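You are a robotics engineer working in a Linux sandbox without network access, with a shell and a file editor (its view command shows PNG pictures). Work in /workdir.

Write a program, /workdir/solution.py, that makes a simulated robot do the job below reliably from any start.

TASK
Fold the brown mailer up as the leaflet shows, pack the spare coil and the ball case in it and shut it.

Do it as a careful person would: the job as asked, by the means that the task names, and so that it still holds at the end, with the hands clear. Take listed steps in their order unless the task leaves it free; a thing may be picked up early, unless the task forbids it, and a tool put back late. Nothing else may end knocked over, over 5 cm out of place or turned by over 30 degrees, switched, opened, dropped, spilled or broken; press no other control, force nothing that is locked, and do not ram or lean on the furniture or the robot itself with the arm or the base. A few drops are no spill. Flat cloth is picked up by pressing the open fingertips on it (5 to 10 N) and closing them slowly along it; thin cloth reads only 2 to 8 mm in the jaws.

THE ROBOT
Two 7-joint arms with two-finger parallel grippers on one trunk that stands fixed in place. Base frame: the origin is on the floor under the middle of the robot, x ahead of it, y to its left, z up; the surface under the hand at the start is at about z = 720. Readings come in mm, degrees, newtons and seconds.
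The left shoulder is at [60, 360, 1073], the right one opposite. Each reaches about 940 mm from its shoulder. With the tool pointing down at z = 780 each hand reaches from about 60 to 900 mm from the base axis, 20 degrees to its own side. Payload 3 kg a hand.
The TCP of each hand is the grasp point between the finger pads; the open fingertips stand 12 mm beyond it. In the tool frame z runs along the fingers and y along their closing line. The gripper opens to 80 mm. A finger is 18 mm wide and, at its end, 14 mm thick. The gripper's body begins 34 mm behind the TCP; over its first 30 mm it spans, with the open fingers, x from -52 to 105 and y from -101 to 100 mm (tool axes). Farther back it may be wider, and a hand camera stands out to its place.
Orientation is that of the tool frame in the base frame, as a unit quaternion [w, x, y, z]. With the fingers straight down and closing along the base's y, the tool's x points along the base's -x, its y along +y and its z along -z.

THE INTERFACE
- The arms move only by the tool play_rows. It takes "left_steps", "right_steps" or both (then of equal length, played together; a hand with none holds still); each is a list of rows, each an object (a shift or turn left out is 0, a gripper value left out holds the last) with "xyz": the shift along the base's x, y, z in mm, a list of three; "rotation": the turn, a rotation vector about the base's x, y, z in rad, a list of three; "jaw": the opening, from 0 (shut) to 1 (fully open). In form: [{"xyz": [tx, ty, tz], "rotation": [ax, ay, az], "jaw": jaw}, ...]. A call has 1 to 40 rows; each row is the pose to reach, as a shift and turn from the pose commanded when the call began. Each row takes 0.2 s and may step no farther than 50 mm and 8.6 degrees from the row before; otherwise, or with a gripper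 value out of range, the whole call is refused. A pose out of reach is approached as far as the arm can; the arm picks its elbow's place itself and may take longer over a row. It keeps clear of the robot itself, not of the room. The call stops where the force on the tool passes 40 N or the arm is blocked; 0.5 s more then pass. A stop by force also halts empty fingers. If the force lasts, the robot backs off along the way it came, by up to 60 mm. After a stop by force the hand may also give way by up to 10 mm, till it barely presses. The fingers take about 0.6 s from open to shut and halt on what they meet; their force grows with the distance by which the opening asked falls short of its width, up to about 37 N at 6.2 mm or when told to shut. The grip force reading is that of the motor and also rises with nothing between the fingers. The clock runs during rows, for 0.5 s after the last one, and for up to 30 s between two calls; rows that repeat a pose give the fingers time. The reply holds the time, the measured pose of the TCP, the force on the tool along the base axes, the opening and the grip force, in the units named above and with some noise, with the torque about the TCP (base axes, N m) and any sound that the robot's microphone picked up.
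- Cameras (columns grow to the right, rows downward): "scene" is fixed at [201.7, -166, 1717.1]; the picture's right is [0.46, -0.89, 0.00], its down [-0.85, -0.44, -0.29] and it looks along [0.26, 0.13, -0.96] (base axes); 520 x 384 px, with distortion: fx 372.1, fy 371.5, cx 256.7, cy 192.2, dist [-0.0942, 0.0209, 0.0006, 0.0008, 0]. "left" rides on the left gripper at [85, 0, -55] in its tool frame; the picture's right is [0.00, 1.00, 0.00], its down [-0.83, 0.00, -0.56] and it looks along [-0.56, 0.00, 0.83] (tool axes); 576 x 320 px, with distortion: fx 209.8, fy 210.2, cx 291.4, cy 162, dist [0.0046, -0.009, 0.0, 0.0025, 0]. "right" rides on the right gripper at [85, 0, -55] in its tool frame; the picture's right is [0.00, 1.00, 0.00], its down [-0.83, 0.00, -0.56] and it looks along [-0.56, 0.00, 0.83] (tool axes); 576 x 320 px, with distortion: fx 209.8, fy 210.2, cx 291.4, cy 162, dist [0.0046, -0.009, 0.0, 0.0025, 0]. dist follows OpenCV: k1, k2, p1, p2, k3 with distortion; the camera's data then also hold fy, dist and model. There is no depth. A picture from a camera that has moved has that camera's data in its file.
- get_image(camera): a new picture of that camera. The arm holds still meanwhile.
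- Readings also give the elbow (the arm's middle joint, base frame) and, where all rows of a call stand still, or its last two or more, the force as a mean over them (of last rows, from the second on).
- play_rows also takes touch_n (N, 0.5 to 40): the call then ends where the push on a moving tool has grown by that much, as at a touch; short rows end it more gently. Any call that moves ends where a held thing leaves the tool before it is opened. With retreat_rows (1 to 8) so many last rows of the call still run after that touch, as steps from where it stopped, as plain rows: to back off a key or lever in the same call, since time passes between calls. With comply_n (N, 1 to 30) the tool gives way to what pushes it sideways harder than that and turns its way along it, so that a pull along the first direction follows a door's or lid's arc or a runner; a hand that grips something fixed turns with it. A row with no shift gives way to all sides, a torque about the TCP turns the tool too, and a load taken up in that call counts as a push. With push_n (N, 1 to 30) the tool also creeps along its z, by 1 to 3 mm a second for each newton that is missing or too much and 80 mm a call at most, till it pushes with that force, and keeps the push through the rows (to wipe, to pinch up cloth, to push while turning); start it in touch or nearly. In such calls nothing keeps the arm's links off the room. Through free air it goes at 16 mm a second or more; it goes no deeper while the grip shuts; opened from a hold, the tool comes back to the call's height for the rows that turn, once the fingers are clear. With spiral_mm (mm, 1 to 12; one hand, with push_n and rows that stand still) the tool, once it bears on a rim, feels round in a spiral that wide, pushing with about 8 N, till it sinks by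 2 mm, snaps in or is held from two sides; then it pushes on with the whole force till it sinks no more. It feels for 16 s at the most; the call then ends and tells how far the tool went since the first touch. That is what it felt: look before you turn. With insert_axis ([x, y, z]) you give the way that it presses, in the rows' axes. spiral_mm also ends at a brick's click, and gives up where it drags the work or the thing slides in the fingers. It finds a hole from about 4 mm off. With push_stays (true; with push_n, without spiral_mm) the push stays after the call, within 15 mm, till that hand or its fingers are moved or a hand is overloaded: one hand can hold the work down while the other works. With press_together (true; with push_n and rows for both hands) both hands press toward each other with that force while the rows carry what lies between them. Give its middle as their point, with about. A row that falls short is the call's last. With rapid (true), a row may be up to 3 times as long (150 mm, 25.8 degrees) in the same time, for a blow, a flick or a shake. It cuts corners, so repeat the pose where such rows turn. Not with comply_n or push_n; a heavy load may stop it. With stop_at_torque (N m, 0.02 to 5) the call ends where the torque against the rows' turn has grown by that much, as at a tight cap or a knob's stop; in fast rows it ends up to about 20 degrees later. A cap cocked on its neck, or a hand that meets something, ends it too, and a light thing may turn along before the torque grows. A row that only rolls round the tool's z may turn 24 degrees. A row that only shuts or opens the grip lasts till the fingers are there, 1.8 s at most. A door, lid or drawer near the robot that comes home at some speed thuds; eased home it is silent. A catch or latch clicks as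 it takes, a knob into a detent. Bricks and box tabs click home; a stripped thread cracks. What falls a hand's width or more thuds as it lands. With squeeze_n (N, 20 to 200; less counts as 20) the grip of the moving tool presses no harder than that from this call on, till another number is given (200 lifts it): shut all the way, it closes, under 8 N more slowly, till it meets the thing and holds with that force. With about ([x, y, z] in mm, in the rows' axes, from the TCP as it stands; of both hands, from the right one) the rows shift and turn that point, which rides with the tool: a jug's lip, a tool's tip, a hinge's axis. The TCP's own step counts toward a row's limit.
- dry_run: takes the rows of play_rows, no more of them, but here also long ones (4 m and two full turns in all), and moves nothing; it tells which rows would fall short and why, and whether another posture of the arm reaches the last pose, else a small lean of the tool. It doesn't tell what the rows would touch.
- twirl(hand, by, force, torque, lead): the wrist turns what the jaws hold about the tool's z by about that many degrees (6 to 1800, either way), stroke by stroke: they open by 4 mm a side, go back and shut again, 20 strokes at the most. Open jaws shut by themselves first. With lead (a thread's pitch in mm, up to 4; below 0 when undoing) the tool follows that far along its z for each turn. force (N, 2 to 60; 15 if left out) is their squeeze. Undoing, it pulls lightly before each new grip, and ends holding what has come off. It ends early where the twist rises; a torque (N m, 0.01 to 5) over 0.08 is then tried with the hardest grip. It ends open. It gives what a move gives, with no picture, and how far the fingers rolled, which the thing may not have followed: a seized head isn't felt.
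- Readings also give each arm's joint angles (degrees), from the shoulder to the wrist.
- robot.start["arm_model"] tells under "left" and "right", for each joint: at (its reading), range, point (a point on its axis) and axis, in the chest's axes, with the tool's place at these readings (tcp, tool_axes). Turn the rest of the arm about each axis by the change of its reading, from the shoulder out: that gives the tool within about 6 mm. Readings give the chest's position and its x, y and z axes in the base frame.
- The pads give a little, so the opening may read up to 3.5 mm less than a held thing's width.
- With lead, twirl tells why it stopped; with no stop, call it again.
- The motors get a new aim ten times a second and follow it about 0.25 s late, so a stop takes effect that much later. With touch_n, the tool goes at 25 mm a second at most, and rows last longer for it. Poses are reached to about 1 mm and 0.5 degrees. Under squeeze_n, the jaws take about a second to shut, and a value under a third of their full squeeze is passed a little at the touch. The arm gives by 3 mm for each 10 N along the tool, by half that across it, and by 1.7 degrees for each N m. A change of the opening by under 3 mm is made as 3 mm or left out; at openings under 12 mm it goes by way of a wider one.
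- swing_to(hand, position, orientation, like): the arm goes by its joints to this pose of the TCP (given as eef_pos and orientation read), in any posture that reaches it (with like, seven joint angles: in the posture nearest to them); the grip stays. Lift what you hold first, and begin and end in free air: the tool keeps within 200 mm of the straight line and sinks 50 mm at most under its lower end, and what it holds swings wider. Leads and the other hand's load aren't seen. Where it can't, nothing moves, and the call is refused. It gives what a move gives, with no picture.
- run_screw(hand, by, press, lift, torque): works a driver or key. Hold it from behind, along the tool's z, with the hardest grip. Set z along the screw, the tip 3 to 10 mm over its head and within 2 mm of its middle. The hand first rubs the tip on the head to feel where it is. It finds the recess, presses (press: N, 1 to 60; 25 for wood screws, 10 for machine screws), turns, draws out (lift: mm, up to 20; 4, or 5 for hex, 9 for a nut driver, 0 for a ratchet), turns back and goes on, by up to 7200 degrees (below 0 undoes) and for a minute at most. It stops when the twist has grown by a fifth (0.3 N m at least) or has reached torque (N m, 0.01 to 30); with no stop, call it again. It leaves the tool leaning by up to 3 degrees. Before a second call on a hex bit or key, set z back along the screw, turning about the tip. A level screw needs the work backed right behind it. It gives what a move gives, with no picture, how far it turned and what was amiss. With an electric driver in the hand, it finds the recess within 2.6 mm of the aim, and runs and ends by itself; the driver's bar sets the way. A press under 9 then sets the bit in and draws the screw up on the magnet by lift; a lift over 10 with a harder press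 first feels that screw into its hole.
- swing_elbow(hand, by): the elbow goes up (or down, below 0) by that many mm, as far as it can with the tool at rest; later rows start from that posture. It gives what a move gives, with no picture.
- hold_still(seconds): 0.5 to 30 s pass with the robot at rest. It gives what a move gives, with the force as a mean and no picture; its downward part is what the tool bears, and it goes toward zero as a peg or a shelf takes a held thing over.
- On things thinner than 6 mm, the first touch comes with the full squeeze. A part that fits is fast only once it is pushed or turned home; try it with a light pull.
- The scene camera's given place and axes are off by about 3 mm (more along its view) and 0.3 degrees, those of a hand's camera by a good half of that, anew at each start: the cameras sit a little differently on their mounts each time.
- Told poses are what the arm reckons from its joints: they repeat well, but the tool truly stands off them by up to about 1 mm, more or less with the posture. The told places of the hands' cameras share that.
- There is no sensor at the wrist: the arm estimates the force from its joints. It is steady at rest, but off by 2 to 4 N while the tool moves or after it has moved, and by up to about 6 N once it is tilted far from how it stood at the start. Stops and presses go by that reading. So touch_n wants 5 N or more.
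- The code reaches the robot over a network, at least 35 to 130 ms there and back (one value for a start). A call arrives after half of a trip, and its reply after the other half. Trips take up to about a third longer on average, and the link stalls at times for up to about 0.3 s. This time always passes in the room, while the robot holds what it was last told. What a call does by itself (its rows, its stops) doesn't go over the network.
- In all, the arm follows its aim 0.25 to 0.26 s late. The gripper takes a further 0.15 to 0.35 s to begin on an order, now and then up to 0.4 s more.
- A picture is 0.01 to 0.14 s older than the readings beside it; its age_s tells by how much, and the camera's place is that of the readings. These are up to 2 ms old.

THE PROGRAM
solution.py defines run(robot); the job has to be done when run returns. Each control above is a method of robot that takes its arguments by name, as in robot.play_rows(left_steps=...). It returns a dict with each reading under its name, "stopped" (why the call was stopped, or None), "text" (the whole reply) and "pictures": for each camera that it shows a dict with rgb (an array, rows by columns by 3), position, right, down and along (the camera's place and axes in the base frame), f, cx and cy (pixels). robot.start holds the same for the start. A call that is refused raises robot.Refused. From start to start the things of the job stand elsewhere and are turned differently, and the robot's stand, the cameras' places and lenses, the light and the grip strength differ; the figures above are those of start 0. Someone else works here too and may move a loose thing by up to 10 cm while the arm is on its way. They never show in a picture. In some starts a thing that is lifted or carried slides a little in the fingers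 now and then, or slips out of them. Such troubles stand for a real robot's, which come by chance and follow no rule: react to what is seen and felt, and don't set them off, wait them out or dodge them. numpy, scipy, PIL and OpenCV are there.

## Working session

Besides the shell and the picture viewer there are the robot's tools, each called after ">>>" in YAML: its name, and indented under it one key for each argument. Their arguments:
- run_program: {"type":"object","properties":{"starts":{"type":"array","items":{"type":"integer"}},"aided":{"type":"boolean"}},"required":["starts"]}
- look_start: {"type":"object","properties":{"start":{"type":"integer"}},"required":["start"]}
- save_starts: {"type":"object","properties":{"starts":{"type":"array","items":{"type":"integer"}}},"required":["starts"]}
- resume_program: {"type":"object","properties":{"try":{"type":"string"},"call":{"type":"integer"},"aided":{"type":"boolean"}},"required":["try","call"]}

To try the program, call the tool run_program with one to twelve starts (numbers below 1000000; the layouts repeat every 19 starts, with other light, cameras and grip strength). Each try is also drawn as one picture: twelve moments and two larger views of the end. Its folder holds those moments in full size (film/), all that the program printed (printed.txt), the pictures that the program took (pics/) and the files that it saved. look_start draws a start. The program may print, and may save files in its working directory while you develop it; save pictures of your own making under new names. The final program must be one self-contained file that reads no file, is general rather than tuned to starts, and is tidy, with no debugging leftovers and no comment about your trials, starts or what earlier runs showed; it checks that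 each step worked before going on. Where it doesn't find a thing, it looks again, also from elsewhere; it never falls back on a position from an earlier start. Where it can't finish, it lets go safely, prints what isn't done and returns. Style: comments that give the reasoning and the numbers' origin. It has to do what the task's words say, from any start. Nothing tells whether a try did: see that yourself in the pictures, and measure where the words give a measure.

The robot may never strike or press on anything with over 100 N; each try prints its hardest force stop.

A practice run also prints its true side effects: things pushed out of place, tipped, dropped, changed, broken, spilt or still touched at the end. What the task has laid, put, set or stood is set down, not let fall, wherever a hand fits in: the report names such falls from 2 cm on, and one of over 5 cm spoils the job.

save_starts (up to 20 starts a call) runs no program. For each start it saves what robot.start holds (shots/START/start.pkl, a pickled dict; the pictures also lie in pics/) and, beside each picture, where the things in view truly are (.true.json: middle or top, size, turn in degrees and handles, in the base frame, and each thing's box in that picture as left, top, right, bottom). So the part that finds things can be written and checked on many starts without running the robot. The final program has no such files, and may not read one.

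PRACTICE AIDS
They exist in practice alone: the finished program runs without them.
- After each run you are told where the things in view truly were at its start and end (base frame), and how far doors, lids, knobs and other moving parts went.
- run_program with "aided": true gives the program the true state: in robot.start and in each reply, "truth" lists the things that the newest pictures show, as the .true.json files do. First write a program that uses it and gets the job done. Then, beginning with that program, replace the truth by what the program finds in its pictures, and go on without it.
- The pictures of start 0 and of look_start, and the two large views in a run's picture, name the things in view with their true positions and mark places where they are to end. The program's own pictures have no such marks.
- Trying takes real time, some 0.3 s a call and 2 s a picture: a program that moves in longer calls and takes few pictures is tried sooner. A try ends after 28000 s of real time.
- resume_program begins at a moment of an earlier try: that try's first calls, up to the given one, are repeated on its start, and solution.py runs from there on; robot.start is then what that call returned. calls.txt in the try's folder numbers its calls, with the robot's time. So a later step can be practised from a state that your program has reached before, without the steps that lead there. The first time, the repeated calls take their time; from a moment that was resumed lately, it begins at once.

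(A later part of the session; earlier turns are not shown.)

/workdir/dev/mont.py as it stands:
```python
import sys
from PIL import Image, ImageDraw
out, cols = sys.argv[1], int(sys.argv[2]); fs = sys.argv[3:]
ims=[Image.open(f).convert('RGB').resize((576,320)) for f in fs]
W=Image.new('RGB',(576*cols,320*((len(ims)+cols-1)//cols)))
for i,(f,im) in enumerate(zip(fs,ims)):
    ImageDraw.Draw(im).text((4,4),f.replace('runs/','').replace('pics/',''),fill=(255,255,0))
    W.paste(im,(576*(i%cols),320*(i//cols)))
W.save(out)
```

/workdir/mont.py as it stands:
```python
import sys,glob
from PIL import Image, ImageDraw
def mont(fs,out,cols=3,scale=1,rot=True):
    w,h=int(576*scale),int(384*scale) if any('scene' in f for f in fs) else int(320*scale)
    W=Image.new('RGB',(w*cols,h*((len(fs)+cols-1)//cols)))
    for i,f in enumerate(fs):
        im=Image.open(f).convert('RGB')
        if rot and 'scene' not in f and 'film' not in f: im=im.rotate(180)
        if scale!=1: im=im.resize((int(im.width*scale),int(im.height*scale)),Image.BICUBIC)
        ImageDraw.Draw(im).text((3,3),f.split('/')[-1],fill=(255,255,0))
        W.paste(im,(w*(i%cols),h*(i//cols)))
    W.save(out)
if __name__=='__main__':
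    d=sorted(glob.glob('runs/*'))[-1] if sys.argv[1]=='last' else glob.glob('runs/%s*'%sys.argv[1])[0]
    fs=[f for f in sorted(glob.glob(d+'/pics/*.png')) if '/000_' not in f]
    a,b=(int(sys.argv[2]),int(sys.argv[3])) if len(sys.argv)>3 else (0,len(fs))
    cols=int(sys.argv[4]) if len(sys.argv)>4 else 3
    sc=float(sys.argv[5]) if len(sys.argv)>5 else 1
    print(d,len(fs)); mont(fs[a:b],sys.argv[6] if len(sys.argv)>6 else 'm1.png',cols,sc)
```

>>> run_program:
  starts: [300,301,302,303,304,305,306,307,308,309]

```text
start 300: the program ran to its end; ended at 970 s after 489 calls; force stops 0; side effects: none; picture: runs/098_start300/film.png
truly, at the start (base frame, mm): brown mailer middle [491.0, 86.0, 721.0], turned -125.0 degrees; spare coil middle [633.0, 281.0, 729.0], turned -51.0 degrees; brown mailer inside top [494.0, 84.0, 723.0], turned -125.0 degrees; ball case middle [600.0, -195.0, 729.0], turned -172.0 degrees; brown mailer left inner wall middle [599.0, 238.0, 721.0], turned to 0.0 degrees (shut 90.0, open 0.0); brown mailer left front ear middle [487.0, 222.0, 721.0], turned to -0.0 degrees (shut 90.0, open 0.0); brown mailer left wall top middle [579.0, 211.0, 721.0], turned to 0.0 degrees (shut 90.0, open 0.0); brown mailer right lid wing middle [568.0, -90.0, 721.0], turned to 0.0 degrees (shut 90.0, open 0.0); brown mailer left outer wall middle [560.0, 183.0, 721.0], turned to -0.0 degrees (shut 90.0, open 0.0); brown mailer tuck flap middle [688.0, -54.0, 721.0], turned to -0.0 degrees (shut 90.0, open 0.0); brown mailer right back ear middle [495.0, -49.0, 721.0], turned to 0.0 degrees (shut 90.0, open 0.0); brown mailer left back ear middle [620.0, 127.0, 721.0], turned to 0.0 degrees (shut 90.0, open 0.0); brown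 mailer front wall middle [423.0, 134.0, 721.0], turned to 0.0 degrees (shut 90.0, open 0.0); brown mailer lid middle [625.0, -9.0, 721.0], turned to -0.0 degrees (shut 90.0, open 0.0); brown mailer right inner wall middle [383.0, -65.0, 721.0], turned to 0.0 degrees (shut 90.0, open 0.0); brown mailer back wall middle [559.0, 38.0, 721.0], turned to -0.0 degrees (shut 90.0, open 0.0)
truly, at the end (base frame, mm): brown mailer middle [512.0, 22.0, 721.0], turned -92.0 degrees; brown mailer left wall top middle [514.0, 108.0, 783.0], turned to 88.9 degrees (shut 90.0, open 0.0); brown mailer right wall top middle [510.0, -63.0, 783.0], turned to 89.1 degrees (shut 90.0, open 0.0); brown mailer right outer wall middle [510.0, -66.0, 752.0], turned to 89.5 degrees (shut 90.0, open 0.0); brown mailer left outer wall middle [514.0, 111.0, 752.0], turned to 89.5 degrees (shut 90.0, open 0.0); brown mailer left lid wing middle [515.0, 99.0, 758.0], turned to 91.4 degrees (shut 90.0, open 0.0); brown mailer right lid wing middle [511.0, -54.0, 758.0], turned to 91.6 degrees (shut 90.0, open 0.0); brown mailer left inner wall middle [514.0, 104.0, 753.0], turned to 90.4 degrees (shut 90.0, open 0.0); brown mailer right inner wall middle [510.0, -59.0, 753.0], turned to 90.2 degrees (shut 90.0, open 0.0); brown mailer lid middle [513.0, 22.0, 780.0], turned to 91.5 degrees (shut 90.0, open 0.0); brown mailer back wall middle [564.0, 21.0, 752.0], turned to 91.1 degrees (shut 90.0, open 0.0); brown mailer front wall middle [459.0, 24.0, 752.0], turned to 89.3 degrees (shut 90.0, open 0.0)
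truly, parts that move: brown mailer left inner wall turns from 90 (shut) to 0 (open) degrees: 0 at the start, -0.1 to 130.6 on the way, 90.4 at the end; brown mailer left front ear turns from 90 (shut) to 0 (open) degrees: -0 at the start, -30.1 to 142.7 on the way, 89.4 at the end; brown mailer left wall top turns from 90 (shut) to 0 (open) degrees: 0 at the start, -1.1 to 90.6 on the way, 88.9 at the end; brown mailer right lid wing turns from 90 (shut) to 0 (open) degrees: 0 at the start, 0 to 154.5 on the way, 91.6 at the end; brown mailer left outer wall turns from 90 (shut) to 0 (open) degrees: -0 at the start, -1.9 to 90.5 on the way, 89.5 at the end; brown mailer tuck flap turns from 90 (shut) to 0 (open) degrees: -0 at the start, -8.5 to 113.4 on the way, 88.1 at the end; brown mailer right back ear turns from 90 (shut) to 0 (open) degrees: 0 at the start, 0 to 145.5 on the way, 89.5 at the end; brown mailer left back ear turns from 90 (shut) to 0 (open) degrees: 0 at the start, 0 to 145.5 on the way, 89.5 at the end
Trouble: the case is not between the fingers.
Trouble: stopped in row 6 (left hand): the held thing left the tool; the commanded pose is now the measured one.
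The mailer is folded, packed and shut.

start 301: the program ran to its end; ended at 983 s after 465 calls; force stops 1, the hardest at 40 N; side effects: none; picture: runs/098_start301/film.png
truly, at the start (base frame, mm): brown mailer middle [635.0, -32.0, 721.0], turned 71.0 degrees; spare coil middle [893.0, 382.0, 729.0], turned 63.0 degrees; brown mailer inside top [631.0, -31.0, 723.0], turned 71.0 degrees; ball case middle [795.0, -177.0, 729.0], turned -162.0 degrees; brown mailer left wall top middle [585.0, -177.0, 721.0], turned to 0.0 degrees (shut 90.0, open 0.0); brown mailer left inner wall middle [574.0, -208.0, 721.0], turned to 0.0 degrees (shut 90.0, open 0.0); brown mailer left outer wall middle [596.0, -145.0, 721.0], turned to -0.0 degrees (shut 90.0, open 0.0); brown mailer left front ear middle [677.0, -161.0, 721.0], turned to -0.0 degrees (shut 90.0, open 0.0); brown mailer left back ear middle [523.0, -108.0, 721.0], turned to 0.0 degrees (shut 90.0, open 0.0); brown mailer front wall middle [713.0, -59.0, 721.0], turned to 0.0 degrees (shut 90.0, open 0.0); brown mailer back wall middle [557.0, -5.0, 721.0], turned to -0.0 degrees (shut 90.0, open 0.0); brown mailer left lid wing middle [447.0, -72.0, 721.0], turned to 0.0 degrees (shut 90.0, open 0.0); brown mailer lid middle [480.0, 22.0, 721.0], turned to -0.0 degrees (shut 90.0, open 0.0); brown mailer right front ear middle [748.0, 43.0, 721.0], turned to -0.0 degrees (shut 90.0, open 0.0); brown mailer right outer wall middle [674.0, 80.0, 721.0], turned to -0.0 degrees (shut 90.0, open 0.0); brown mailer right back ear middle [594.0, 96.0, 721.0], turned to 0.0 degrees (shut 90.0, open 0.0)
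truly, at the end (base frame, mm): brown mailer left wall top middle [578.0, 105.0, 783.0], turned to 87.9 degrees (shut 90.0, open 0.0); brown mailer right wall top middle [575.0, -66.0, 783.0], turned to 87.9 degrees (shut 90.0, open 0.0); brown mailer left outer wall middle [578.0, 108.0, 752.0], turned to 89.5 degrees (shut 90.0, open 0.0); brown mailer left lid wing middle [579.0, 95.0, 758.0], turned to 92.7 degrees (shut 90.0, open 0.0); brown mailer right outer wall middle [575.0, -69.0, 752.0], turned to 89.5 degrees (shut 90.0, open 0.0); brown mailer right lid wing middle [577.0, -57.0, 758.0], turned to 91.9 degrees (shut 90.0, open 0.0); brown mailer left inner wall middle [578.0, 101.0, 753.0], turned to 91.4 degrees (shut 90.0, open 0.0); brown mailer right inner wall middle [575.0, -62.0, 753.0], turned to 91.4 degrees (shut 90.0, open 0.0); brown mailer lid middle [577.0, 20.0, 780.0], turned to 91.5 degrees (shut 90.0, open 0.0); brown mailer front wall middle [524.0, 20.0, 752.0], turned to 89.3 degrees (shut 90.0, open 0.0); brown mailer back wall middle [629.0, 19.0, 752.0], turned to 91.1 degrees (shut 90.0, open 0.0)
truly, parts that move: brown mailer left wall top turns from 90 (shut) to 0 (open) degrees: 0 at the start, -1 to 89.9 on the way, 87.9 at the end; brown mailer left inner wall turns from 90 (shut) to 0 (open) degrees: 0 at the start, 0 to 131.4 on the way, 91.4 at the end; brown mailer left outer wall turns from 90 (shut) to 0 (open) degrees: -0 at the start, -0.3 to 90.5 on the way, 89.5 at the end; brown mailer left front ear turns from 90 (shut) to 0 (open) degrees: -0 at the start, -39.1 to 142.6 on the way, 89.4 at the end; brown mailer left back ear turns from 90 (shut) to 0 (open) degrees: 0 at the start, 0 to 145.7 on the way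, 89.5 at the end; brown mailer front wall turns from 90 (shut) to 0 (open) degrees: 0 at the start, -0.1 to 149.5 on the way, 89.3 at the end; brown mailer back wall turns from 90 (shut) to 0 (open) degrees: -0 at the start, -0 to 91.3 on the way, 91.1 at the end; brown mailer left lid wing turns from 90 (shut) to 0 (open) degrees: 0 at the start, 0 to 155.8 on the way, 92.7 at the end
The mailer is folded, packed and shut.

start 302: the program ran to its end; ended at 947 s after 458 calls; force stops 0; side effects: none; picture: runs/098_start302/film.png
truly, at the start (base frame, mm): brown mailer middle [377.0, 141.0, 721.0], turned -85.0 degrees; spare coil middle [579.0, 300.0, 729.0], turned -76.0 degrees; brown mailer inside top [381.0, 141.0, 723.0], turned -85.0 degrees; ball case middle [642.0, -284.0, 729.0], turned 172.0 degrees; brown mailer left lid wing middle [531.0, 255.0, 721.0], turned to 0.0 degrees (shut 90.0, open 0.0); brown mailer left back ear middle [448.0, 256.0, 721.0], turned to 0.0 degrees (shut 90.0, open 0.0); brown mailer tuck flap middle [618.0, 164.0, 721.0], turned to -0.0 degrees (shut 90.0, open 0.0); brown mailer lid middle [541.0, 157.0, 721.0], turned to -0.0 degrees (shut 90.0, open 0.0); brown mailer back wall middle [460.0, 149.0, 721.0], turned to -0.0 degrees (shut 90.0, open 0.0); brown mailer left wall top middle [362.0, 293.0, 721.0], turned to 0.0 degrees (shut 90.0, open 0.0); brown mailer left inner wall middle [359.0, 326.0, 721.0], turned to 0.0 degrees (shut 90.0, open 0.0); brown mailer left outer wall middle [366.0, 259.0, 721.0], turned to -0.0 degrees (shut 90.0, open 0.0); leaflet middle [782.0, 22.0, 853.0], turned -95.0 degrees; brown mailer right lid wing middle [550.0, 58.0, 721.0], turned to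 0.0 degrees (shut 90.0, open 0.0); brown mailer right inner wall middle [395.0, -44.0, 721.0], turned to 0.0 degrees (shut 90.0, open 0.0); brown mailer right back ear middle [468.0, 41.0, 721.0], turned to 0.0 degrees (shut 90.0, open 0.0)
truly, at the end (base frame, mm): brown mailer right wall top middle [467.0, -62.0, 783.0], turned to 88.3 degrees (shut 90.0, open 0.0); brown mailer left wall top middle [462.0, 109.0, 783.0], turned to 89.2 degrees (shut 90.0, open 0.0); brown mailer right outer wall middle [467.0, -65.0, 752.0], turned to 89.5 degrees (shut 90.0, open 0.0); brown mailer right lid wing middle [468.0, -52.0, 758.0], turned to 92.4 degrees (shut 90.0, open 0.0); brown mailer left outer wall middle [462.0, 112.0, 752.0], turned to 89.5 degrees (shut 90.0, open 0.0); brown mailer left lid wing middle [464.0, 100.0, 758.0], turned to 90.6 degrees (shut 90.0, open 0.0); brown mailer right inner wall middle [467.0, -58.0, 753.0], turned to 91.0 degrees (shut 90.0, open 0.0); brown mailer left inner wall middle [463.0, 105.0, 753.0], turned to 90.1 degrees (shut 90.0, open 0.0); brown mailer lid middle [465.0, 24.0, 780.0], turned to 91.5 degrees (shut 90.0, open 0.0); brown mailer back wall middle [517.0, 25.0, 752.0], turned to 91.1 degrees (shut 90.0, open 0.0); brown mailer front wall middle [412.0, 22.0, 752.0], turned to 89.3 degrees (shut 90.0, open 0.0); leaflet middle [782.0, 22.0, 853.0], turned -95.0 degrees
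truly, parts that move: brown mailer left lid wing turns from 90 (shut) to 0 (open) degrees: 0 at the start, 0 to 152.4 on the way, 90.6 at the end; brown mailer left back ear turns from 90 (shut) to 0 (open) degrees: 0 at the start, 0 to 147.1 on the way, 89.5 at the end; brown mailer tuck flap turns from 90 (shut) to 0 (open) degrees: -0 at the start, -7.5 to 110 on the way, 88.1 at the end; brown mailer lid turns from 90 (shut) to 0 (open) degrees: -0 at the start, -4.2 to 91.5 on the way, 91.5 at the end; brown mailer back wall turns from 90 (shut) to 0 (open) degrees: -0 at the start, -0 to 91.3 on the way, 91.1 at the end; brown mailer left wall top turns from 90 (shut) to 0 (open) degrees: 0 at the start, -0.8 to 90.9 on the way, 89.2 at the end; brown mailer left inner wall turns from 90 (shut) to 0 (open) degrees: 0 at the start, 0 to 137.5 on the way, 90.1 at the end; brown mailer left outer wall turns from 90 (shut) to 0 (open) degrees: -0 at the start, -2 to 90.5 on the way, 89.5 at the end
Trouble: stopped in row 7 (right hand): the held thing left the tool; the commanded pose is now the measured one.
The mailer is folded, packed and shut.

start 303: the program ran to its end; ended at 923 s after 440 calls; force stops 1, the hardest at 40 N; side effects: none; picture: runs/098_start303/film.png
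truly, at the start (base frame, mm): brown mailer middle [485.0, 96.0, 721.0], turned 116.0 degrees; spare coil middle [576.0, 362.0, 729.0], turned -66.0 degrees; brown mailer inside top [482.0, 94.0, 723.0], turned 116.0 degrees; ball case middle [702.0, -296.0, 729.0], turned 25.0 degrees; brown mailer right front ear middle [512.0, 228.0, 721.0], turned to -0.0 degrees (shut 90.0, open 0.0); brown mailer right outer wall middle [434.0, 203.0, 721.0], turned to 0.0 degrees (shut 90.0, open 0.0); brown mailer right wall top middle [419.0, 233.0, 721.0], turned to 0.0 degrees (shut 90.0, open 0.0); brown mailer front wall middle [560.0, 132.0, 721.0], turned to 0.0 degrees (shut 90.0, open 0.0); brown mailer right inner wall middle [405.0, 263.0, 721.0], turned to 0.0 degrees (shut 90.0, open 0.0); brown mailer left inner wall middle [566.0, -72.0, 721.0], turned to 0.0 degrees (shut 90.0, open 0.0); brown mailer left wall top middle [552.0, -42.0, 721.0], turned to 0.0 degrees (shut 90.0, open 0.0); brown mailer left back ear middle [459.0, -37.0, 721.0], turned to 0.0 degrees (shut 90.0, open 0.0); brown mailer right back ear middle [365.0, 157.0, 721.0], turned to 0.0 degrees (shut 90.0, open 0.0); brown mailer left outer wall middle [537.0, -12.0, 721.0], turned to -0.0 degrees (shut 90.0, open 0.0); brown mailer left lid wing middle [380.0, -65.0, 721.0], turned to 0.0 degrees (shut 90.0, open 0.0); brown mailer left front ear middle [606.0, 34.0, 721.0], turned to -0.0 degrees (shut 90.0, open 0.0)
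truly, at the end (base frame, mm): brown mailer right wall top middle [534.0, -64.0, 783.0], turned to 88.0 degrees (shut 90.0, open 0.0); brown mailer left wall top middle [540.0, 106.0, 783.0], turned to 88.7 degrees (shut 90.0, open 0.0); brown mailer right outer wall middle [533.0, -68.0, 752.0], turned to 89.5 degrees (shut 90.0, open 0.0); brown mailer right lid wing middle [535.0, -56.0, 758.0], turned to 91.7 degrees (shut 90.0, open 0.0); brown mailer left outer wall middle [540.0, 109.0, 752.0], turned to 89.5 degrees (shut 90.0, open 0.0); brown mailer left lid wing middle [541.0, 97.0, 758.0], turned to 91.0 degrees (shut 90.0, open 0.0); brown mailer right inner wall middle [534.0, -61.0, 753.0], turned to 91.3 degrees (shut 90.0, open 0.0); brown mailer left inner wall middle [539.0, 102.0, 753.0], turned to 90.6 degrees (shut 90.0, open 0.0); brown mailer lid middle [537.0, 21.0, 780.0], turned to 91.4 degrees (shut 90.0, open 0.0); brown mailer front wall middle [484.0, 23.0, 752.0], turned to 89.3 degrees (shut 90.0, open 0.0); brown mailer back wall middle [588.0, 19.0, 752.0], turned to 91.1 degrees (shut 90.0, open 0.0)
truly, parts that move: brown mailer right front ear turns from 90 (shut) to 0 (open) degrees: -0 at the start, -32.2 to 142.1 on the way, 89.4 at the end; brown mailer right outer wall turns from 90 (shut) to 0 (open) degrees: 0 at the start, -0.2 to 90.5 on the way, 89.5 at the end; brown mailer right wall top turns from 90 (shut) to 0 (open) degrees: 0 at the start, -0.4 to 90.8 on the way, 88 at the end; brown mailer front wall turns from 90 (shut) to 0 (open) degrees: 0 at the start, 0 to 148 on the way, 89.3 at the end; brown mailer right inner wall turns from 90 (shut) to 0 (open) degrees: 0 at the start, 0 to 137.6 on the way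, 91.3 at the end; brown mailer left inner wall turns from 90 (shut) to 0 (open) degrees: 0 at the start, 0 to 130.2 on the way, 90.6 at the end; brown mailer left wall top turns from 90 (shut) to 0 (open) degrees: 0 at the start, -0.7 to 90.6 on the way, 88.7 at the end; brown mailer left back ear turns from 90 (shut) to 0 (open) degrees: 0 at the start, 0 to 145.5 on the way, 89.5 at the end
The mailer is folded, packed and shut.

start 304: the program ran to its end; ended at 902 s after 438 calls; force stops 2, the hardest at 40 N; side effects: none; picture: runs/098_start304/film.png
truly, at the start (base frame, mm): brown mailer middle [381.0, -61.0, 721.0], turned -98.0 degrees; spare coil middle [616.0, 228.0, 729.0], turned 70.0 degrees; brown mailer inside top [385.0, -62.0, 723.0], turned -98.0 degrees; ball case middle [493.0, -387.0, 729.0], turned -76.0 degrees; brown mailer right lid wing middle [531.0, -181.0, 721.0], turned to 0.0 degrees (shut 90.0, open 0.0); brown mailer right back ear middle [447.0, -179.0, 721.0], turned to 0.0 degrees (shut 90.0, open 0.0); brown mailer right inner wall middle [356.0, -246.0, 721.0], turned to 0.0 degrees (shut 90.0, open 0.0); brown mailer tuck flap middle [621.0, -93.0, 721.0], turned to -0.0 degrees (shut 90.0, open 0.0); brown mailer right wall top middle [361.0, -213.0, 721.0], turned to 0.0 degrees (shut 90.0, open 0.0); brown mailer lid middle [544.0, -83.0, 721.0], turned to -0.0 degrees (shut 90.0, open 0.0); brown mailer right outer wall middle [365.0, -179.0, 721.0], turned to -0.0 degrees (shut 90.0, open 0.0); brown mailer left lid wing middle [557.0, 15.0, 721.0], turned to 0.0 degrees (shut 90.0, open 0.0); filament spool middle [820.0, -415.0, 752.0], turned -90.0 degrees; leaflet middle [806.0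, -38.0, 853.0], turned -97.0 degrees; brown mailer back wall middle [463.0, -72.0, 721.0], turned to -0.0 degrees (shut 90.0, open 0.0); brown mailer left back ear middle [476.0, 35.0, 721.0], turned to 0.0 degrees (shut 90.0, open 0.0)
truly, at the end (base frame, mm): brown mailer right wall top middle [507.0, -61.0, 783.0], turned to 89.3 degrees (shut 90.0, open 0.0); brown mailer left wall top middle [505.0, 109.0, 783.0], turned to 88.7 degrees (shut 90.0, open 0.0); brown mailer right outer wall middle [507.0, -64.0, 752.0], turned to 89.5 degrees (shut 90.0, open 0.0); brown mailer right lid wing middle [508.0, -52.0, 758.0], turned to 92.5 degrees (shut 90.0, open 0.0); brown mailer left outer wall middle [505.0, 113.0, 752.0], turned to 89.5 degrees (shut 90.0, open 0.0); brown mailer left lid wing middle [506.0, 101.0, 758.0], turned to 91.1 degrees (shut 90.0, open 0.0); brown mailer right inner wall middle [507.0, -57.0, 753.0], turned to 90.0 degrees (shut 90.0, open 0.0); brown mailer left inner wall middle [505.0, 106.0, 753.0], turned to 90.6 degrees (shut 90.0, open 0.0); brown mailer lid middle [506.0, 24.0, 780.0], turned to 91.5 degrees (shut 90.0, open 0.0); brown mailer back wall middle [558.0, 25.0, 752.0], turned to 91.1 degrees (shut 90.0, open 0.0); brown mailer front wall middle [453.0, 23.0, 752.0], turned to 89.3 degrees (shut 90.0, open 0.0); leaflet middle [806.0, -38.0, 853.0], turned -97.0 degrees
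truly, parts that move: brown mailer right lid wing turns from 90 (shut) to 0 (open) degrees: 0 at the start, 0 to 155.8 on the way, 92.5 at the end; brown mailer right back ear turns from 90 (shut) to 0 (open) degrees: 0 at the start, 0 to 145.3 on the way, 89.5 at the end; brown mailer right inner wall turns from 90 (shut) to 0 (open) degrees: 0 at the start, 0 to 137.3 on the way, 90 at the end; brown mailer tuck flap turns from 90 (shut) to 0 (open) degrees: -0 at the start, -8.8 to 111.3 on the way, 88.1 at the end; brown mailer right wall top turns from 90 (shut) to 0 (open) degrees: 0 at the start, -0.5 to 90.8 on the way, 89.3 at the end; brown mailer lid turns from 90 (shut) to 0 (open) degrees: -0 at the start, -2.4 to 91.5 on the way, 91.5 at the end; brown mailer right outer wall turns from 90 (shut) to 0 (open) degrees: -0 at the start, -0.2 to 90.5 on the way, 89.5 at the end; brown mailer left lid wing turns from 90 (shut) to 0 (open) degrees: 0 at the start, 0 to 152.9 on the way, 91.1 at the end
The mailer is folded, packed and shut.

start 305: the program ran to its end; ended at 932 s after 459 calls; force stops 1, the hardest at 40 N; side effects: none; picture: runs/098_start305/film.png
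truly, at the start (base frame, mm): brown mailer middle [446.0, 64.0, 721.0], turned -103.0 degrees; spare coil middle [523.0, 398.0, 729.0], turned 75.0 degrees; brown mailer inside top [450.0, 63.0, 723.0], turned -103.0 degrees; ball case middle [646.0, -158.0, 729.0], turned 46.0 degrees; brown mailer left inner wall middle [488.0, 246.0, 721.0], turned to 0.0 degrees (shut 90.0, open 0.0); brown mailer left wall top middle [480.0, 213.0, 721.0], turned to 0.0 degrees (shut 90.0, open 0.0); brown mailer right lid wing middle [584.0, -70.0, 721.0], turned to 0.0 degrees (shut 90.0, open 0.0); brown mailer left back ear middle [550.0, 151.0, 721.0], turned to 0.0 degrees (shut 90.0, open 0.0); brown mailer right back ear middle [501.0, -59.0, 721.0], turned to 0.0 degrees (shut 90.0, open 0.0); brown mailer left outer wall middle [473.0, 180.0, 721.0], turned to -0.0 degrees (shut 90.0, open 0.0); brown mailer right inner wall middle [404.0, -117.0, 721.0], turned to 0.0 degrees (shut 90.0, open 0.0); brown mailer right wall top middle [411.0, -85.0, 721.0], turned to 0.0 degrees (shut 90.0, open 0.0); brown mailer left lid wing middle [629.0, 124.0, 721.0], turned to 0.0 degrees (shut 90.0, open 0.0); brown mailer right outer wall middle [419.0, -52.0, 721.0], turned to -0.0 degrees (shut 90.0, open 0.0); brown mailer left front ear middle [391.0, 188.0, 721.0], turned to -0.0 degrees (shut 90.0, open 0.0); brown mailer lid middle [606.0, 27.0, 721.0], turned to -0.0 degrees (shut 90.0, open 0.0)
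truly, at the end (base frame, mm): brown mailer left wall top middle [526.0, 106.0, 783.0], turned to 88.7 degrees (shut 90.0, open 0.0); brown mailer right wall top middle [521.0, -64.0, 783.0], turned to 88.5 degrees (shut 90.0, open 0.0); brown mailer left outer wall middle [526.0, 110.0, 752.0], turned to 89.5 degrees (shut 90.0, open 0.0); brown mailer left lid wing middle [527.0, 98.0, 758.0], turned to 90.6 degrees (shut 90.0, open 0.0); brown mailer right outer wall middle [521.0, -67.0, 752.0], turned to 89.5 degrees (shut 90.0, open 0.0); brown mailer right lid wing middle [523.0, -55.0, 758.0], turned to 91.0 degrees (shut 90.0, open 0.0); brown mailer left inner wall middle [526.0, 103.0, 753.0], turned to 90.6 degrees (shut 90.0, open 0.0); brown mailer right inner wall middle [521.0, -60.0, 753.0], turned to 90.9 degrees (shut 90.0, open 0.0); brown mailer lid middle [524.0, 21.0, 780.0], turned to 91.5 degrees (shut 90.0, open 0.0); brown mailer front wall middle [471.0, 23.0, 752.0], turned to 89.3 degrees (shut 90.0, open 0.0); brown mailer back wall middle [575.0, 20.0, 752.0], turned to 91.1 degrees (shut 90.0, open 0.0)
truly, parts that move: brown mailer left inner wall turns from 90 (shut) to 0 (open) degrees: 0 at the start, 0 to 134.2 on the way, 90.6 at the end; brown mailer left wall top turns from 90 (shut) to 0 (open) degrees: 0 at the start, -0.5 to 90.5 on the way, 88.7 at the end; brown mailer right lid wing turns from 90 (shut) to 0 (open) degrees: 0 at the start, 0 to 153.8 on the way, 91 at the end; brown mailer left back ear turns from 90 (shut) to 0 (open) degrees: 0 at the start, 0 to 145 on the way, 89.5 at the end; brown mailer right back ear turns from 90 (shut) to 0 (open) degrees: 0 at the start, 0 to 146.9 on the way, 89.5 at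 the end; brown mailer left outer wall turns from 90 (shut) to 0 (open) degrees: -0 at the start, -2 to 90.5 on the way, 89.5 at the end; brown mailer right inner wall turns from 90 (shut) to 0 (open) degrees: 0 at the start, 0 to 138.1 on the way, 90.9 at the end; brown mailer right wall top turns from 90 (shut) to 0 (open) degrees: 0 at the start, -0.7 to 89.9 on the way, 88.5 at the end
Trouble: stopped in row 4 (right hand): the held thing left the tool; the commanded pose is now the measured one.
The mailer is folded, packed and shut.

start 306: the program ran to its end; ended at 931 s after 449 calls; force stops 0; side effects: none; picture: runs/098_start306/film.png
truly, at the start (base frame, mm): brown mailer middle [567.0, -52.0, 721.0], turned 11.0 degrees; spare coil middle [656.0, 315.0, 729.0], turned -148.0 degrees; brown mailer inside top [566.0, -49.0, 723.0], turned 11.0 degrees; ball case middle [467.0, -214.0, 729.0], turned 171.0 degrees; brown mailer right lid wing middle [634.0, 128.0, 721.0], turned to 0.0 degrees (shut 90.0, open 0.0); brown mailer tuck flap middle [523.0, 186.0, 721.0], turned to -0.0 degrees (shut 90.0, open 0.0); brown mailer lid middle [537.0, 109.0, 721.0], turned to -0.0 degrees (shut 90.0, open 0.0); brown mailer right back ear middle [658.0, 48.0, 721.0], turned to 0.0 degrees (shut 90.0, open 0.0); brown mailer left front ear middle [476.0, -152.0, 721.0], turned to -0.0 degrees (shut 90.0, open 0.0); brown mailer front wall middle [582.0, -134.0, 721.0], turned to 0.0 degrees (shut 90.0, open 0.0); brown mailer back wall middle [552.0, 29.0, 721.0], turned to -0.0 degrees (shut 90.0, open 0.0); brown mailer left lid wing middle [439.0, 91.0, 721.0], turned to 0.0 degrees (shut 90.0, open 0.0); leaflet middle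 [925.0, 91.0, 853.0], turned -89.0 degrees; brown mailer right front ear middle [688.0, -113.0, 721.0], turned to -0.0 degrees (shut 90.0, open 0.0); brown mailer left outer wall middle [450.0, -74.0, 721.0], turned to -0.0 degrees (shut 90.0, open 0.0); brown mailer right outer wall middle [684.0, -31.0, 721.0], turned to -0.0 degrees (shut 90.0, open 0.0)
truly, at the end (base frame, mm): brown mailer right wall top middle [525.0, -56.0, 783.0], turned to 88.7 degrees (shut 90.0, open 0.0); brown mailer left wall top middle [531.0, 115.0, 783.0], turned to 88.8 degrees (shut 90.0, open 0.0); brown mailer right outer wall middle [525.0, -59.0, 752.0], turned to 89.5 degrees (shut 90.0, open 0.0); brown mailer right lid wing middle [527.0, -46.0, 758.0], turned to 93.1 degrees (shut 90.0, open 0.0); brown mailer left outer wall middle [531.0, 118.0, 752.0], turned to 89.5 degrees (shut 90.0, open 0.0); brown mailer right inner wall middle [525.0, -52.0, 753.0], turned to 90.6 degrees (shut 90.0, open 0.0); brown mailer left lid wing middle [532.0, 106.0, 758.0], turned to 90.8 degrees (shut 90.0, open 0.0); brown mailer left inner wall middle [531.0, 111.0, 753.0], turned to 90.5 degrees (shut 90.0, open 0.0); brown mailer lid middle [529.0, 29.0, 781.0], turned to 91.5 degrees (shut 90.0, open 0.0); brown mailer front wall middle [475.0, 31.0, 752.0], turned to 89.4 degrees (shut 90.0, open 0.0); brown mailer back wall middle [580.0, 28.0, 752.0], turned to 90.7 degrees (shut 90.0, open 0.0)
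truly, parts that move: brown mailer right lid wing turns from 90 (shut) to 0 (open) degrees: 0 at the start, 0 to 156.5 on the way, 93.1 at the end; brown mailer tuck flap turns from 90 (shut) to 0 (open) degrees: -0 at the start, -8.4 to 112.8 on the way, 88.1 at the end; brown mailer lid turns from 90 (shut) to 0 (open) degrees: -0 at the start, -1.7 to 91.5 on the way, 91.5 at the end; brown mailer right back ear turns from 90 (shut) to 0 (open) degrees: 0 at the start, 0 to 145.3 on the way, 89.5 at the end; brown mailer left front ear turns from 90 (shut) to 0 (open) degrees: -0 at the start, -30 to 142.7 on the way, 89.5 at the end; brown mailer front wall turns from 90 (shut) to 0 (open) degrees: 0 at the start, 0 to 147.5 on the way, 89.4 at the end; brown mailer back wall turns from 90 (shut) to 0 (open) degrees: -0 at the start, -0 to 91.3 on the way, 90.7 at the end; brown mailer left lid wing turns from 90 (shut) to 0 (open) degrees: 0 at the start, 0 to 152.6 on the way, 90.8 at the end
The mailer is folded, packed and shut.

start 307: the program ran to its end; ended at 952 s after 454 calls; force stops 0; side effects: none; picture: runs/098_start307/film.png
truly, at the start (base frame, mm): brown mailer middle [471.0, -26.0, 721.0], turned 53.0 degrees; spare coil middle [541.0, 336.0, 729.0], turned 53.0 degrees; brown mailer inside top [468.0, -24.0, 723.0], turned 53.0 degrees; ball case middle [444.0, -322.0, 729.0], turned -93.0 degrees; brown mailer left front ear middle [471.0, -162.0, 721.0], turned to -0.0 degrees (shut 90.0, open 0.0); brown mailer right inner wall middle [584.0, 122.0, 721.0], turned to 0.0 degrees (shut 90.0, open 0.0); brown mailer right wall top middle [564.0, 95.0, 721.0], turned to 0.0 degrees (shut 90.0, open 0.0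); brown mailer right outer wall middle [544.0, 68.0, 721.0], turned to -0.0 degrees (shut 90.0, open 0.0); brown mailer right back ear middle [472.0, 109.0, 721.0], turned to 0.0 degrees (shut 90.0, open 0.0); brown mailer left wall top middle [379.0, -148.0, 721.0], turned to 0.0 degrees (shut 90.0, open 0.0); brown mailer left outer wall middle [399.0, -121.0, 721.0], turned to -0.0 degrees (shut 90.0, open 0.0); brown mailer front wall middle [537.0, -77.0, 721.0], turned to 0.0 degrees (shut 90.0, open 0.0); brown mailer left inner wall middle [359.0, -174.0, 721.0], turned to 0.0 degrees (shut 90.0, open 0.0); leaflet middle [808.0, 68.0, 853.0], turned -94.0 degrees; brown mailer right lid wing middle [401.0, 153.0, 721.0], turned to 0.0 degrees (shut 90.0, open 0.0); brown mailer right front ear middle [602.0, 10.0, 721.0], turned to -0.0 degrees (shut 90.0, open 0.0)
truly, at the end (base frame, mm): brown mailer left wall top middle [513.0, 105.0, 783.0], turned to 88.5 degrees (shut 90.0, open 0.0); brown mailer right wall top middle [507.0, -66.0, 783.0], turned to 87.5 degrees (shut 90.0, open 0.0); brown mailer left outer wall middle [513.0, 108.0, 752.0], turned to 89.5 degrees (shut 90.0, open 0.0); brown mailer right outer wall middle [507.0, -69.0, 752.0], turned to 89.5 degrees (shut 90.0, open 0.0); brown mailer left lid wing middle [514.0, 96.0, 758.0], turned to 90.6 degrees (shut 90.0, open 0.0); brown mailer right lid wing middle [508.0, -57.0, 758.0], turned to 91.6 degrees (shut 90.0, open 0.0); brown mailer left inner wall middle [512.0, 101.0, 753.0], turned to 90.8 degrees (shut 90.0, open 0.0); brown mailer right inner wall middle [507.0, -62.0, 753.0], turned to 91.8 degrees (shut 90.0, open 0.0); brown mailer lid middle [510.0, 20.0, 780.0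], turned to 91.5 degrees (shut 90.0, open 0.0); brown mailer back wall middle [561.0, 18.0, 752.0], turned to 91.1 degrees (shut 90.0, open 0.0); brown mailer front wall middle [457.0, 21.0, 752.0], turned to 89.3 degrees (shut 90.0, open 0.0); leaflet middle [808.0, 68.0, 853.0], turned -94.0 degrees
truly, parts that move: brown mailer left front ear turns from 90 (shut) to 0 (open) degrees: -0 at the start, -43.2 to 143.5 on the way, 89.4 at the end; brown mailer right inner wall turns from 90 (shut) to 0 (open) degrees: 0 at the start, 0 to 138.1 on the way, 91.8 at the end; brown mailer right wall top turns from 90 (shut) to 0 (open) degrees: 0 at the start, -1 to 90.4 on the way, 87.5 at the end; brown mailer right outer wall turns from 90 (shut) to 0 (open) degrees: -0 at the start, -0.7 to 90.5 on the way, 89.5 at the end; brown mailer right back ear turns from 90 (shut) to 0 (open) degrees: 0 at the start, 0 to 146.1 on the way, 89.5 at the end; brown mailer left wall top turns from 90 (shut) to 0 (open) degrees: 0 at the start, -1.2 to 90.3 on the way, 88.5 at the end; brown mailer left outer wall turns from 90 (shut) to 0 (open) degrees: -0 at the start, -2 to 90.5 on the way, 89.5 at the end; brown mailer front wall turns from 90 (shut) to 0 (open) degrees: 0 at the start, 0 to 150.6 on the way, 89.3 at the end
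The mailer is folded, packed and shut.

start 308: the program ran to its end; ended at 971 s after 482 calls; force stops 1, the hardest at 40 N; side effects: none; picture: runs/098_start308/film.png
truly, at the start (base frame, mm): brown mailer middle [593.0, 95.0, 721.0], turned 88.0 degrees; spare coil middle [722.0, 269.0, 729.0], turned 142.0 degrees; brown mailer inside top [589.0, 96.0, 723.0], turned 88.0 degrees; ball case middle [458.0, -235.0, 729.0], turned -19.0 degrees; brown mailer left inner wall middle [586.0, -91.0, 721.0], turned to 0.0 degrees (shut 90.0, open 0.0); brown mailer left wall top middle [587.0, -57.0, 721.0], turned to 0.0 degrees (shut 90.0, open 0.0); brown mailer left back ear middle [507.0, -9.0, 721.0], turned to 0.0 degrees (shut 90.0, open 0.0); brown mailer left outer wall middle [589.0, -24.0, 721.0], turned to -0.0 degrees (shut 90.0, open 0.0); brown mailer left lid wing middle [425.0, 3.0, 721.0], turned to 0.0 degrees (shut 90.0, open 0.0); brown mailer left front ear middle [671.0, -16.0, 721.0], turned to -0.0 degrees (shut 90.0, open 0.0); brown mailer right lid wing middle [433.0, 201.0, 721.0], turned to 0.0 degrees (shut 90.0, open 0.0); brown mailer right back ear middle [516.0, 206.0, 721.0], turned to 0.0 degrees (shut 90.0, open 0.0); brown mailer back wall middle [510.0, 99.0, 721.0], turned to -0.0 degrees (shut 90.0, open 0.0); brown mailer lid middle [429.0, 102.0, 721.0], turned to -0.0 degrees (shut 90.0, open 0.0); brown mailer right inner wall middle [601.0, 281.0, 721.0], turned to 0.0 degrees (shut 90.0, open 0.0); brown mailer right wall top middle [599.0, 248.0, 721.0], turned to 0.0 degrees (shut 90.0, open 0.0)
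truly, at the end (base frame, mm): brown mailer left wall top middle [536.0, 81.0, 783.0], turned to 88.6 degrees (shut 90.0, open 0.0); brown mailer right wall top middle [528.0, -89.0, 783.0], turned to 86.6 degrees (shut 90.0, open 0.0); brown mailer left outer wall middle [536.0, 85.0, 752.0], turned to 89.5 degrees (shut 90.0, open 0.0); brown mailer left lid wing middle [537.0, 72.0, 758.0], turned to 91.4 degrees (shut 90.0, open 0.0); brown mailer right outer wall middle [528.0, -92.0, 752.0], turned to 89.6 degrees (shut 90.0, open 0.0); brown mailer right lid wing middle [530.0, -80.0, 758.0], turned to 92.5 degrees (shut 90.0, open 0.0); brown mailer left inner wall middle [536.0, 77.0, 753.0], turned to 90.7 degrees (shut 90.0, open 0.0); brown mailer right inner wall middle [529.0, -85.0, 753.0], turned to 92.7 degrees (shut 90.0, open 0.0); brown mailer lid middle [533.0, -4.0, 780.0], turned to 91.5 degrees (shut 90.0, open 0.0); brown mailer front wall middle [479.0, -2.0, 752.0], turned to 89.3 degrees (shut 90.0, open 0.0); brown mailer back wall middle [584.0, -6.0, 752.0], turned to 91.1 degrees (shut 90.0, open 0.0)
truly, parts that move: brown mailer left inner wall turns from 90 (shut) to 0 (open) degrees: 0 at the start, 0 to 130.8 on the way, 90.7 at the end; brown mailer left wall top turns from 90 (shut) to 0 (open) degrees: 0 at the start, -0.6 to 90.5 on the way, 88.6 at the end; brown mailer left back ear turns from 90 (shut) to 0 (open) degrees: 0 at the start, 0 to 145.7 on the way, 89.5 at the end; brown mailer left outer wall turns from 90 (shut) to 0 (open) degrees: -0 at the start, -0.9 to 90.5 on the way, 89.5 at the end; brown mailer left lid wing turns from 90 (shut) to 0 (open) degrees: 0 at the start, 0 to 154.2 on the way, 91.4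 at the end; brown mailer left front ear turns from 90 (shut) to 0 (open) degrees: -0 at the start, -27.9 to 142.4 on the way, 89.4 at the end; brown mailer right lid wing turns from 90 (shut) to 0 (open) degrees: 0 at the start, 0 to 155.1 on the way, 92.5 at the end; brown mailer right back ear turns from 90 (shut) to 0 (open) degrees: 0 at the start, 0 to 144.3 on the way, 89.5 at the end
Trouble: the mailer does not look as it should.
The mailer is folded, packed and shut.

start 309: the program ran to its end; ended at 914 s after 435 calls; force stops 2, the hardest at 40 N; side effects: none; picture: runs/098_start309/film.png
truly, at the start (base frame, mm): brown mailer middle [447.0, -53.0, 721.0], turned -8.0 degrees; spare coil middle [482.0, 386.0, 729.0], turned -85.0 degrees; brown mailer inside top [447.0, -49.0, 723.0], turned -8.0 degrees; ball case middle [458.0, -287.0, 729.0], turned 129.0 degrees; brown mailer tuck flap middle [482.0, 187.0, 721.0], turned to -0.0 degrees (shut 90.0, open 0.0); brown mailer right front ear middle [542.0, -149.0, 721.0], turned to -0.0 degrees (shut 90.0, open 0.0); brown mailer lid middle [471.0, 110.0, 721.0], turned to -0.0 degrees (shut 90.0, open 0.0); brown mailer right lid wing middle [569.0, 96.0, 721.0], turned to 0.0 degrees (shut 90.0, open 0.0); brown mailer left lid wing middle [373.0, 124.0, 721.0], turned to 0.0 degrees (shut 90.0, open 0.0); brown mailer front wall middle [435.0, -135.0, 721.0], turned to 0.0 degrees (shut 90.0, open 0.0); brown mailer back wall middle [459.0, 29.0, 721.0], turned to -0.0 degrees (shut 90.0, open 0.0); brown mailer right back ear middle [566.0, 12.0, 721.0], turned to 0.0 degrees (shut 90.0, open 0.0); brown mailer right outer wall middle [565.0, -70.0, 721.0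], turned to -0.0 degrees (shut 90.0, open 0.0); brown mailer right wall top middle [598.0, -75.0, 721.0], turned to 0.0 degrees (shut 90.0, open 0.0); brown mailer right inner wall middle [631.0, -80.0, 721.0], turned to 0.0 degrees (shut 90.0, open 0.0); brown mailer left back ear middle [352.0, 44.0, 721.0], turned to 0.0 degrees (shut 90.0, open 0.0)
truly, at the end (base frame, mm): brown mailer left wall top middle [509.0, 109.0, 783.0], turned to 89.4 degrees (shut 90.0, open 0.0); brown mailer right wall top middle [505.0, -61.0, 783.0], turned to 88.2 degrees (shut 90.0, open 0.0); brown mailer left outer wall middle [509.0, 112.0, 752.0], turned to 89.5 degrees (shut 90.0, open 0.0); brown mailer left lid wing middle [510.0, 100.0, 758.0], turned to 91.8 degrees (shut 90.0, open 0.0); brown mailer right outer wall middle [505.0, -65.0, 752.0], turned to 89.5 degrees (shut 90.0, open 0.0); brown mailer right lid wing middle [507.0, -53.0, 758.0], turned to 91.2 degrees (shut 90.0, open 0.0); brown mailer left inner wall middle [509.0, 105.0, 753.0], turned to 89.9 degrees (shut 90.0, open 0.0); brown mailer right inner wall middle [505.0, -57.0, 753.0], turned to 91.1 degrees (shut 90.0, open 0.0); brown mailer lid middle [508.0, 24.0, 780.0], turned to 91.5 degrees (shut 90.0, open 0.0); brown mailer back wall middle [559.0, 23.0, 752.0], turned to 91.1 degrees (shut 90.0, open 0.0); brown mailer front wall middle [454.0, 25.0, 752.0], turned to 89.3 degrees (shut 90.0, open 0.0); leaflet middle [820.0, 39.0, 853.0], turned -89.0 degrees
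truly, parts that move: brown mailer tuck flap turns from 90 (shut) to 0 (open) degrees: -0 at the start, -6.8 to 113.4 on the way, 88.1 at the end; brown mailer right front ear turns from 90 (shut) to 0 (open) degrees: -0 at the start, -20 to 143.3 on the way, 89.4 at the end; brown mailer lid turns from 90 (shut) to 0 (open) degrees: -0 at the start, -4.6 to 91.5 on the way, 91.5 at the end; brown mailer right lid wing turns from 90 (shut) to 0 (open) degrees: 0 at the start, 0 to 153.6 on the way, 91.2 at the end; brown mailer left lid wing turns from 90 (shut) to 0 (open) degrees: 0 at the start, 0 to 154.4 on the way, 91.8 at the end; brown mailer front wall turns from 90 (shut) to 0 (open) degrees: 0 at the start, 0 to 143.6 on the way, 89.3 at the end; brown mailer back wall turns from 90 (shut) to 0 (open) degrees: -0 at the start, -0 to 91.3 on the way, 91.1 at the end; brown mailer right back ear turns from 90 (shut) to 0 (open) degrees: 0 at the start, 0 to 145.2 on the way, 89.5 at the end
The mailer is folded, packed and shut.
```

```bash
cd /workdir; cat dev/packed.py; python3 dev/packed.py /tmp/m1.png runs/098_start*; for s in 300 302 305 308; do echo == $s; cat runs/098_start$s/printed.txt; done; ls runs/098_start308 runs/098_start308/film
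```

```text
import sys, glob, json, subprocess
# the last picture that the left camera took from over the box (is_packed), per try
fs=[]
for d in sys.argv[2:]:
    best=None
    for j in sorted(glob.glob(d+'/pics/*_left.json')):
        c=json.load(open(j))
        c=c.get('camera',c)
        p=c['position']
        if abs(p[2]-965)<6 and abs(p[1]-25)<30: best=j.replace('.json','.png')
    print(d,best); fs.append(best)
subprocess.run(['python3','dev/mont.py',sys.argv[1],'3']+[f for f in fs if f])
runs/098_start300 runs/098_start300/pics/466_left.png
runs/098_start301 runs/098_start301/pics/437_left.png
runs/098_start302 runs/098_start302/pics/433_left.png
runs/098_start303 runs/098_start303/pics/414_left.png
runs/098_start304 runs/098_start304/pics/409_left.png
runs/098_start305 runs/098_start305/pics/431_left.png
runs/098_start306 runs/098_start306/pics/420_left.png
runs/098_start307 runs/098_start307/pics/426_left.png
runs/098_start308 runs/098_start308/pics/454_left.png
runs/098_start309 runs/098_start309/pics/405_left.png
== 300
Trouble: the case is not between the fingers.
Trouble: stopped in row 6 (left hand): the held thing left the tool; the commanded pose is now the measured one.
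The mailer is folded, packed and shut.
== 302
Trouble: stopped in row 7 (right hand): the held thing left the tool; the commanded pose is now the measured one.
The mailer is folded, packed and shut.
== 305
Trouble: stopped in row 4 (right hand): the held thing left the tool; the commanded pose is now the measured one.
The mailer is folded, packed and shut.
== 308
Trouble: the mailer does not look as it should.
The mailer is folded, packed and shut.
runs/098_start308:
calls.txt
film
film.png
pics
printed.txt
solution.py

runs/098_start308/film:
00_0s.png
01_43s.png
02_66s.png
03_109s.png
04_160s.png
05_230s.png
06_298s.png
07_418s.png
08_580s.png
09_757s.png
10_842s.png
11_971s.png
```

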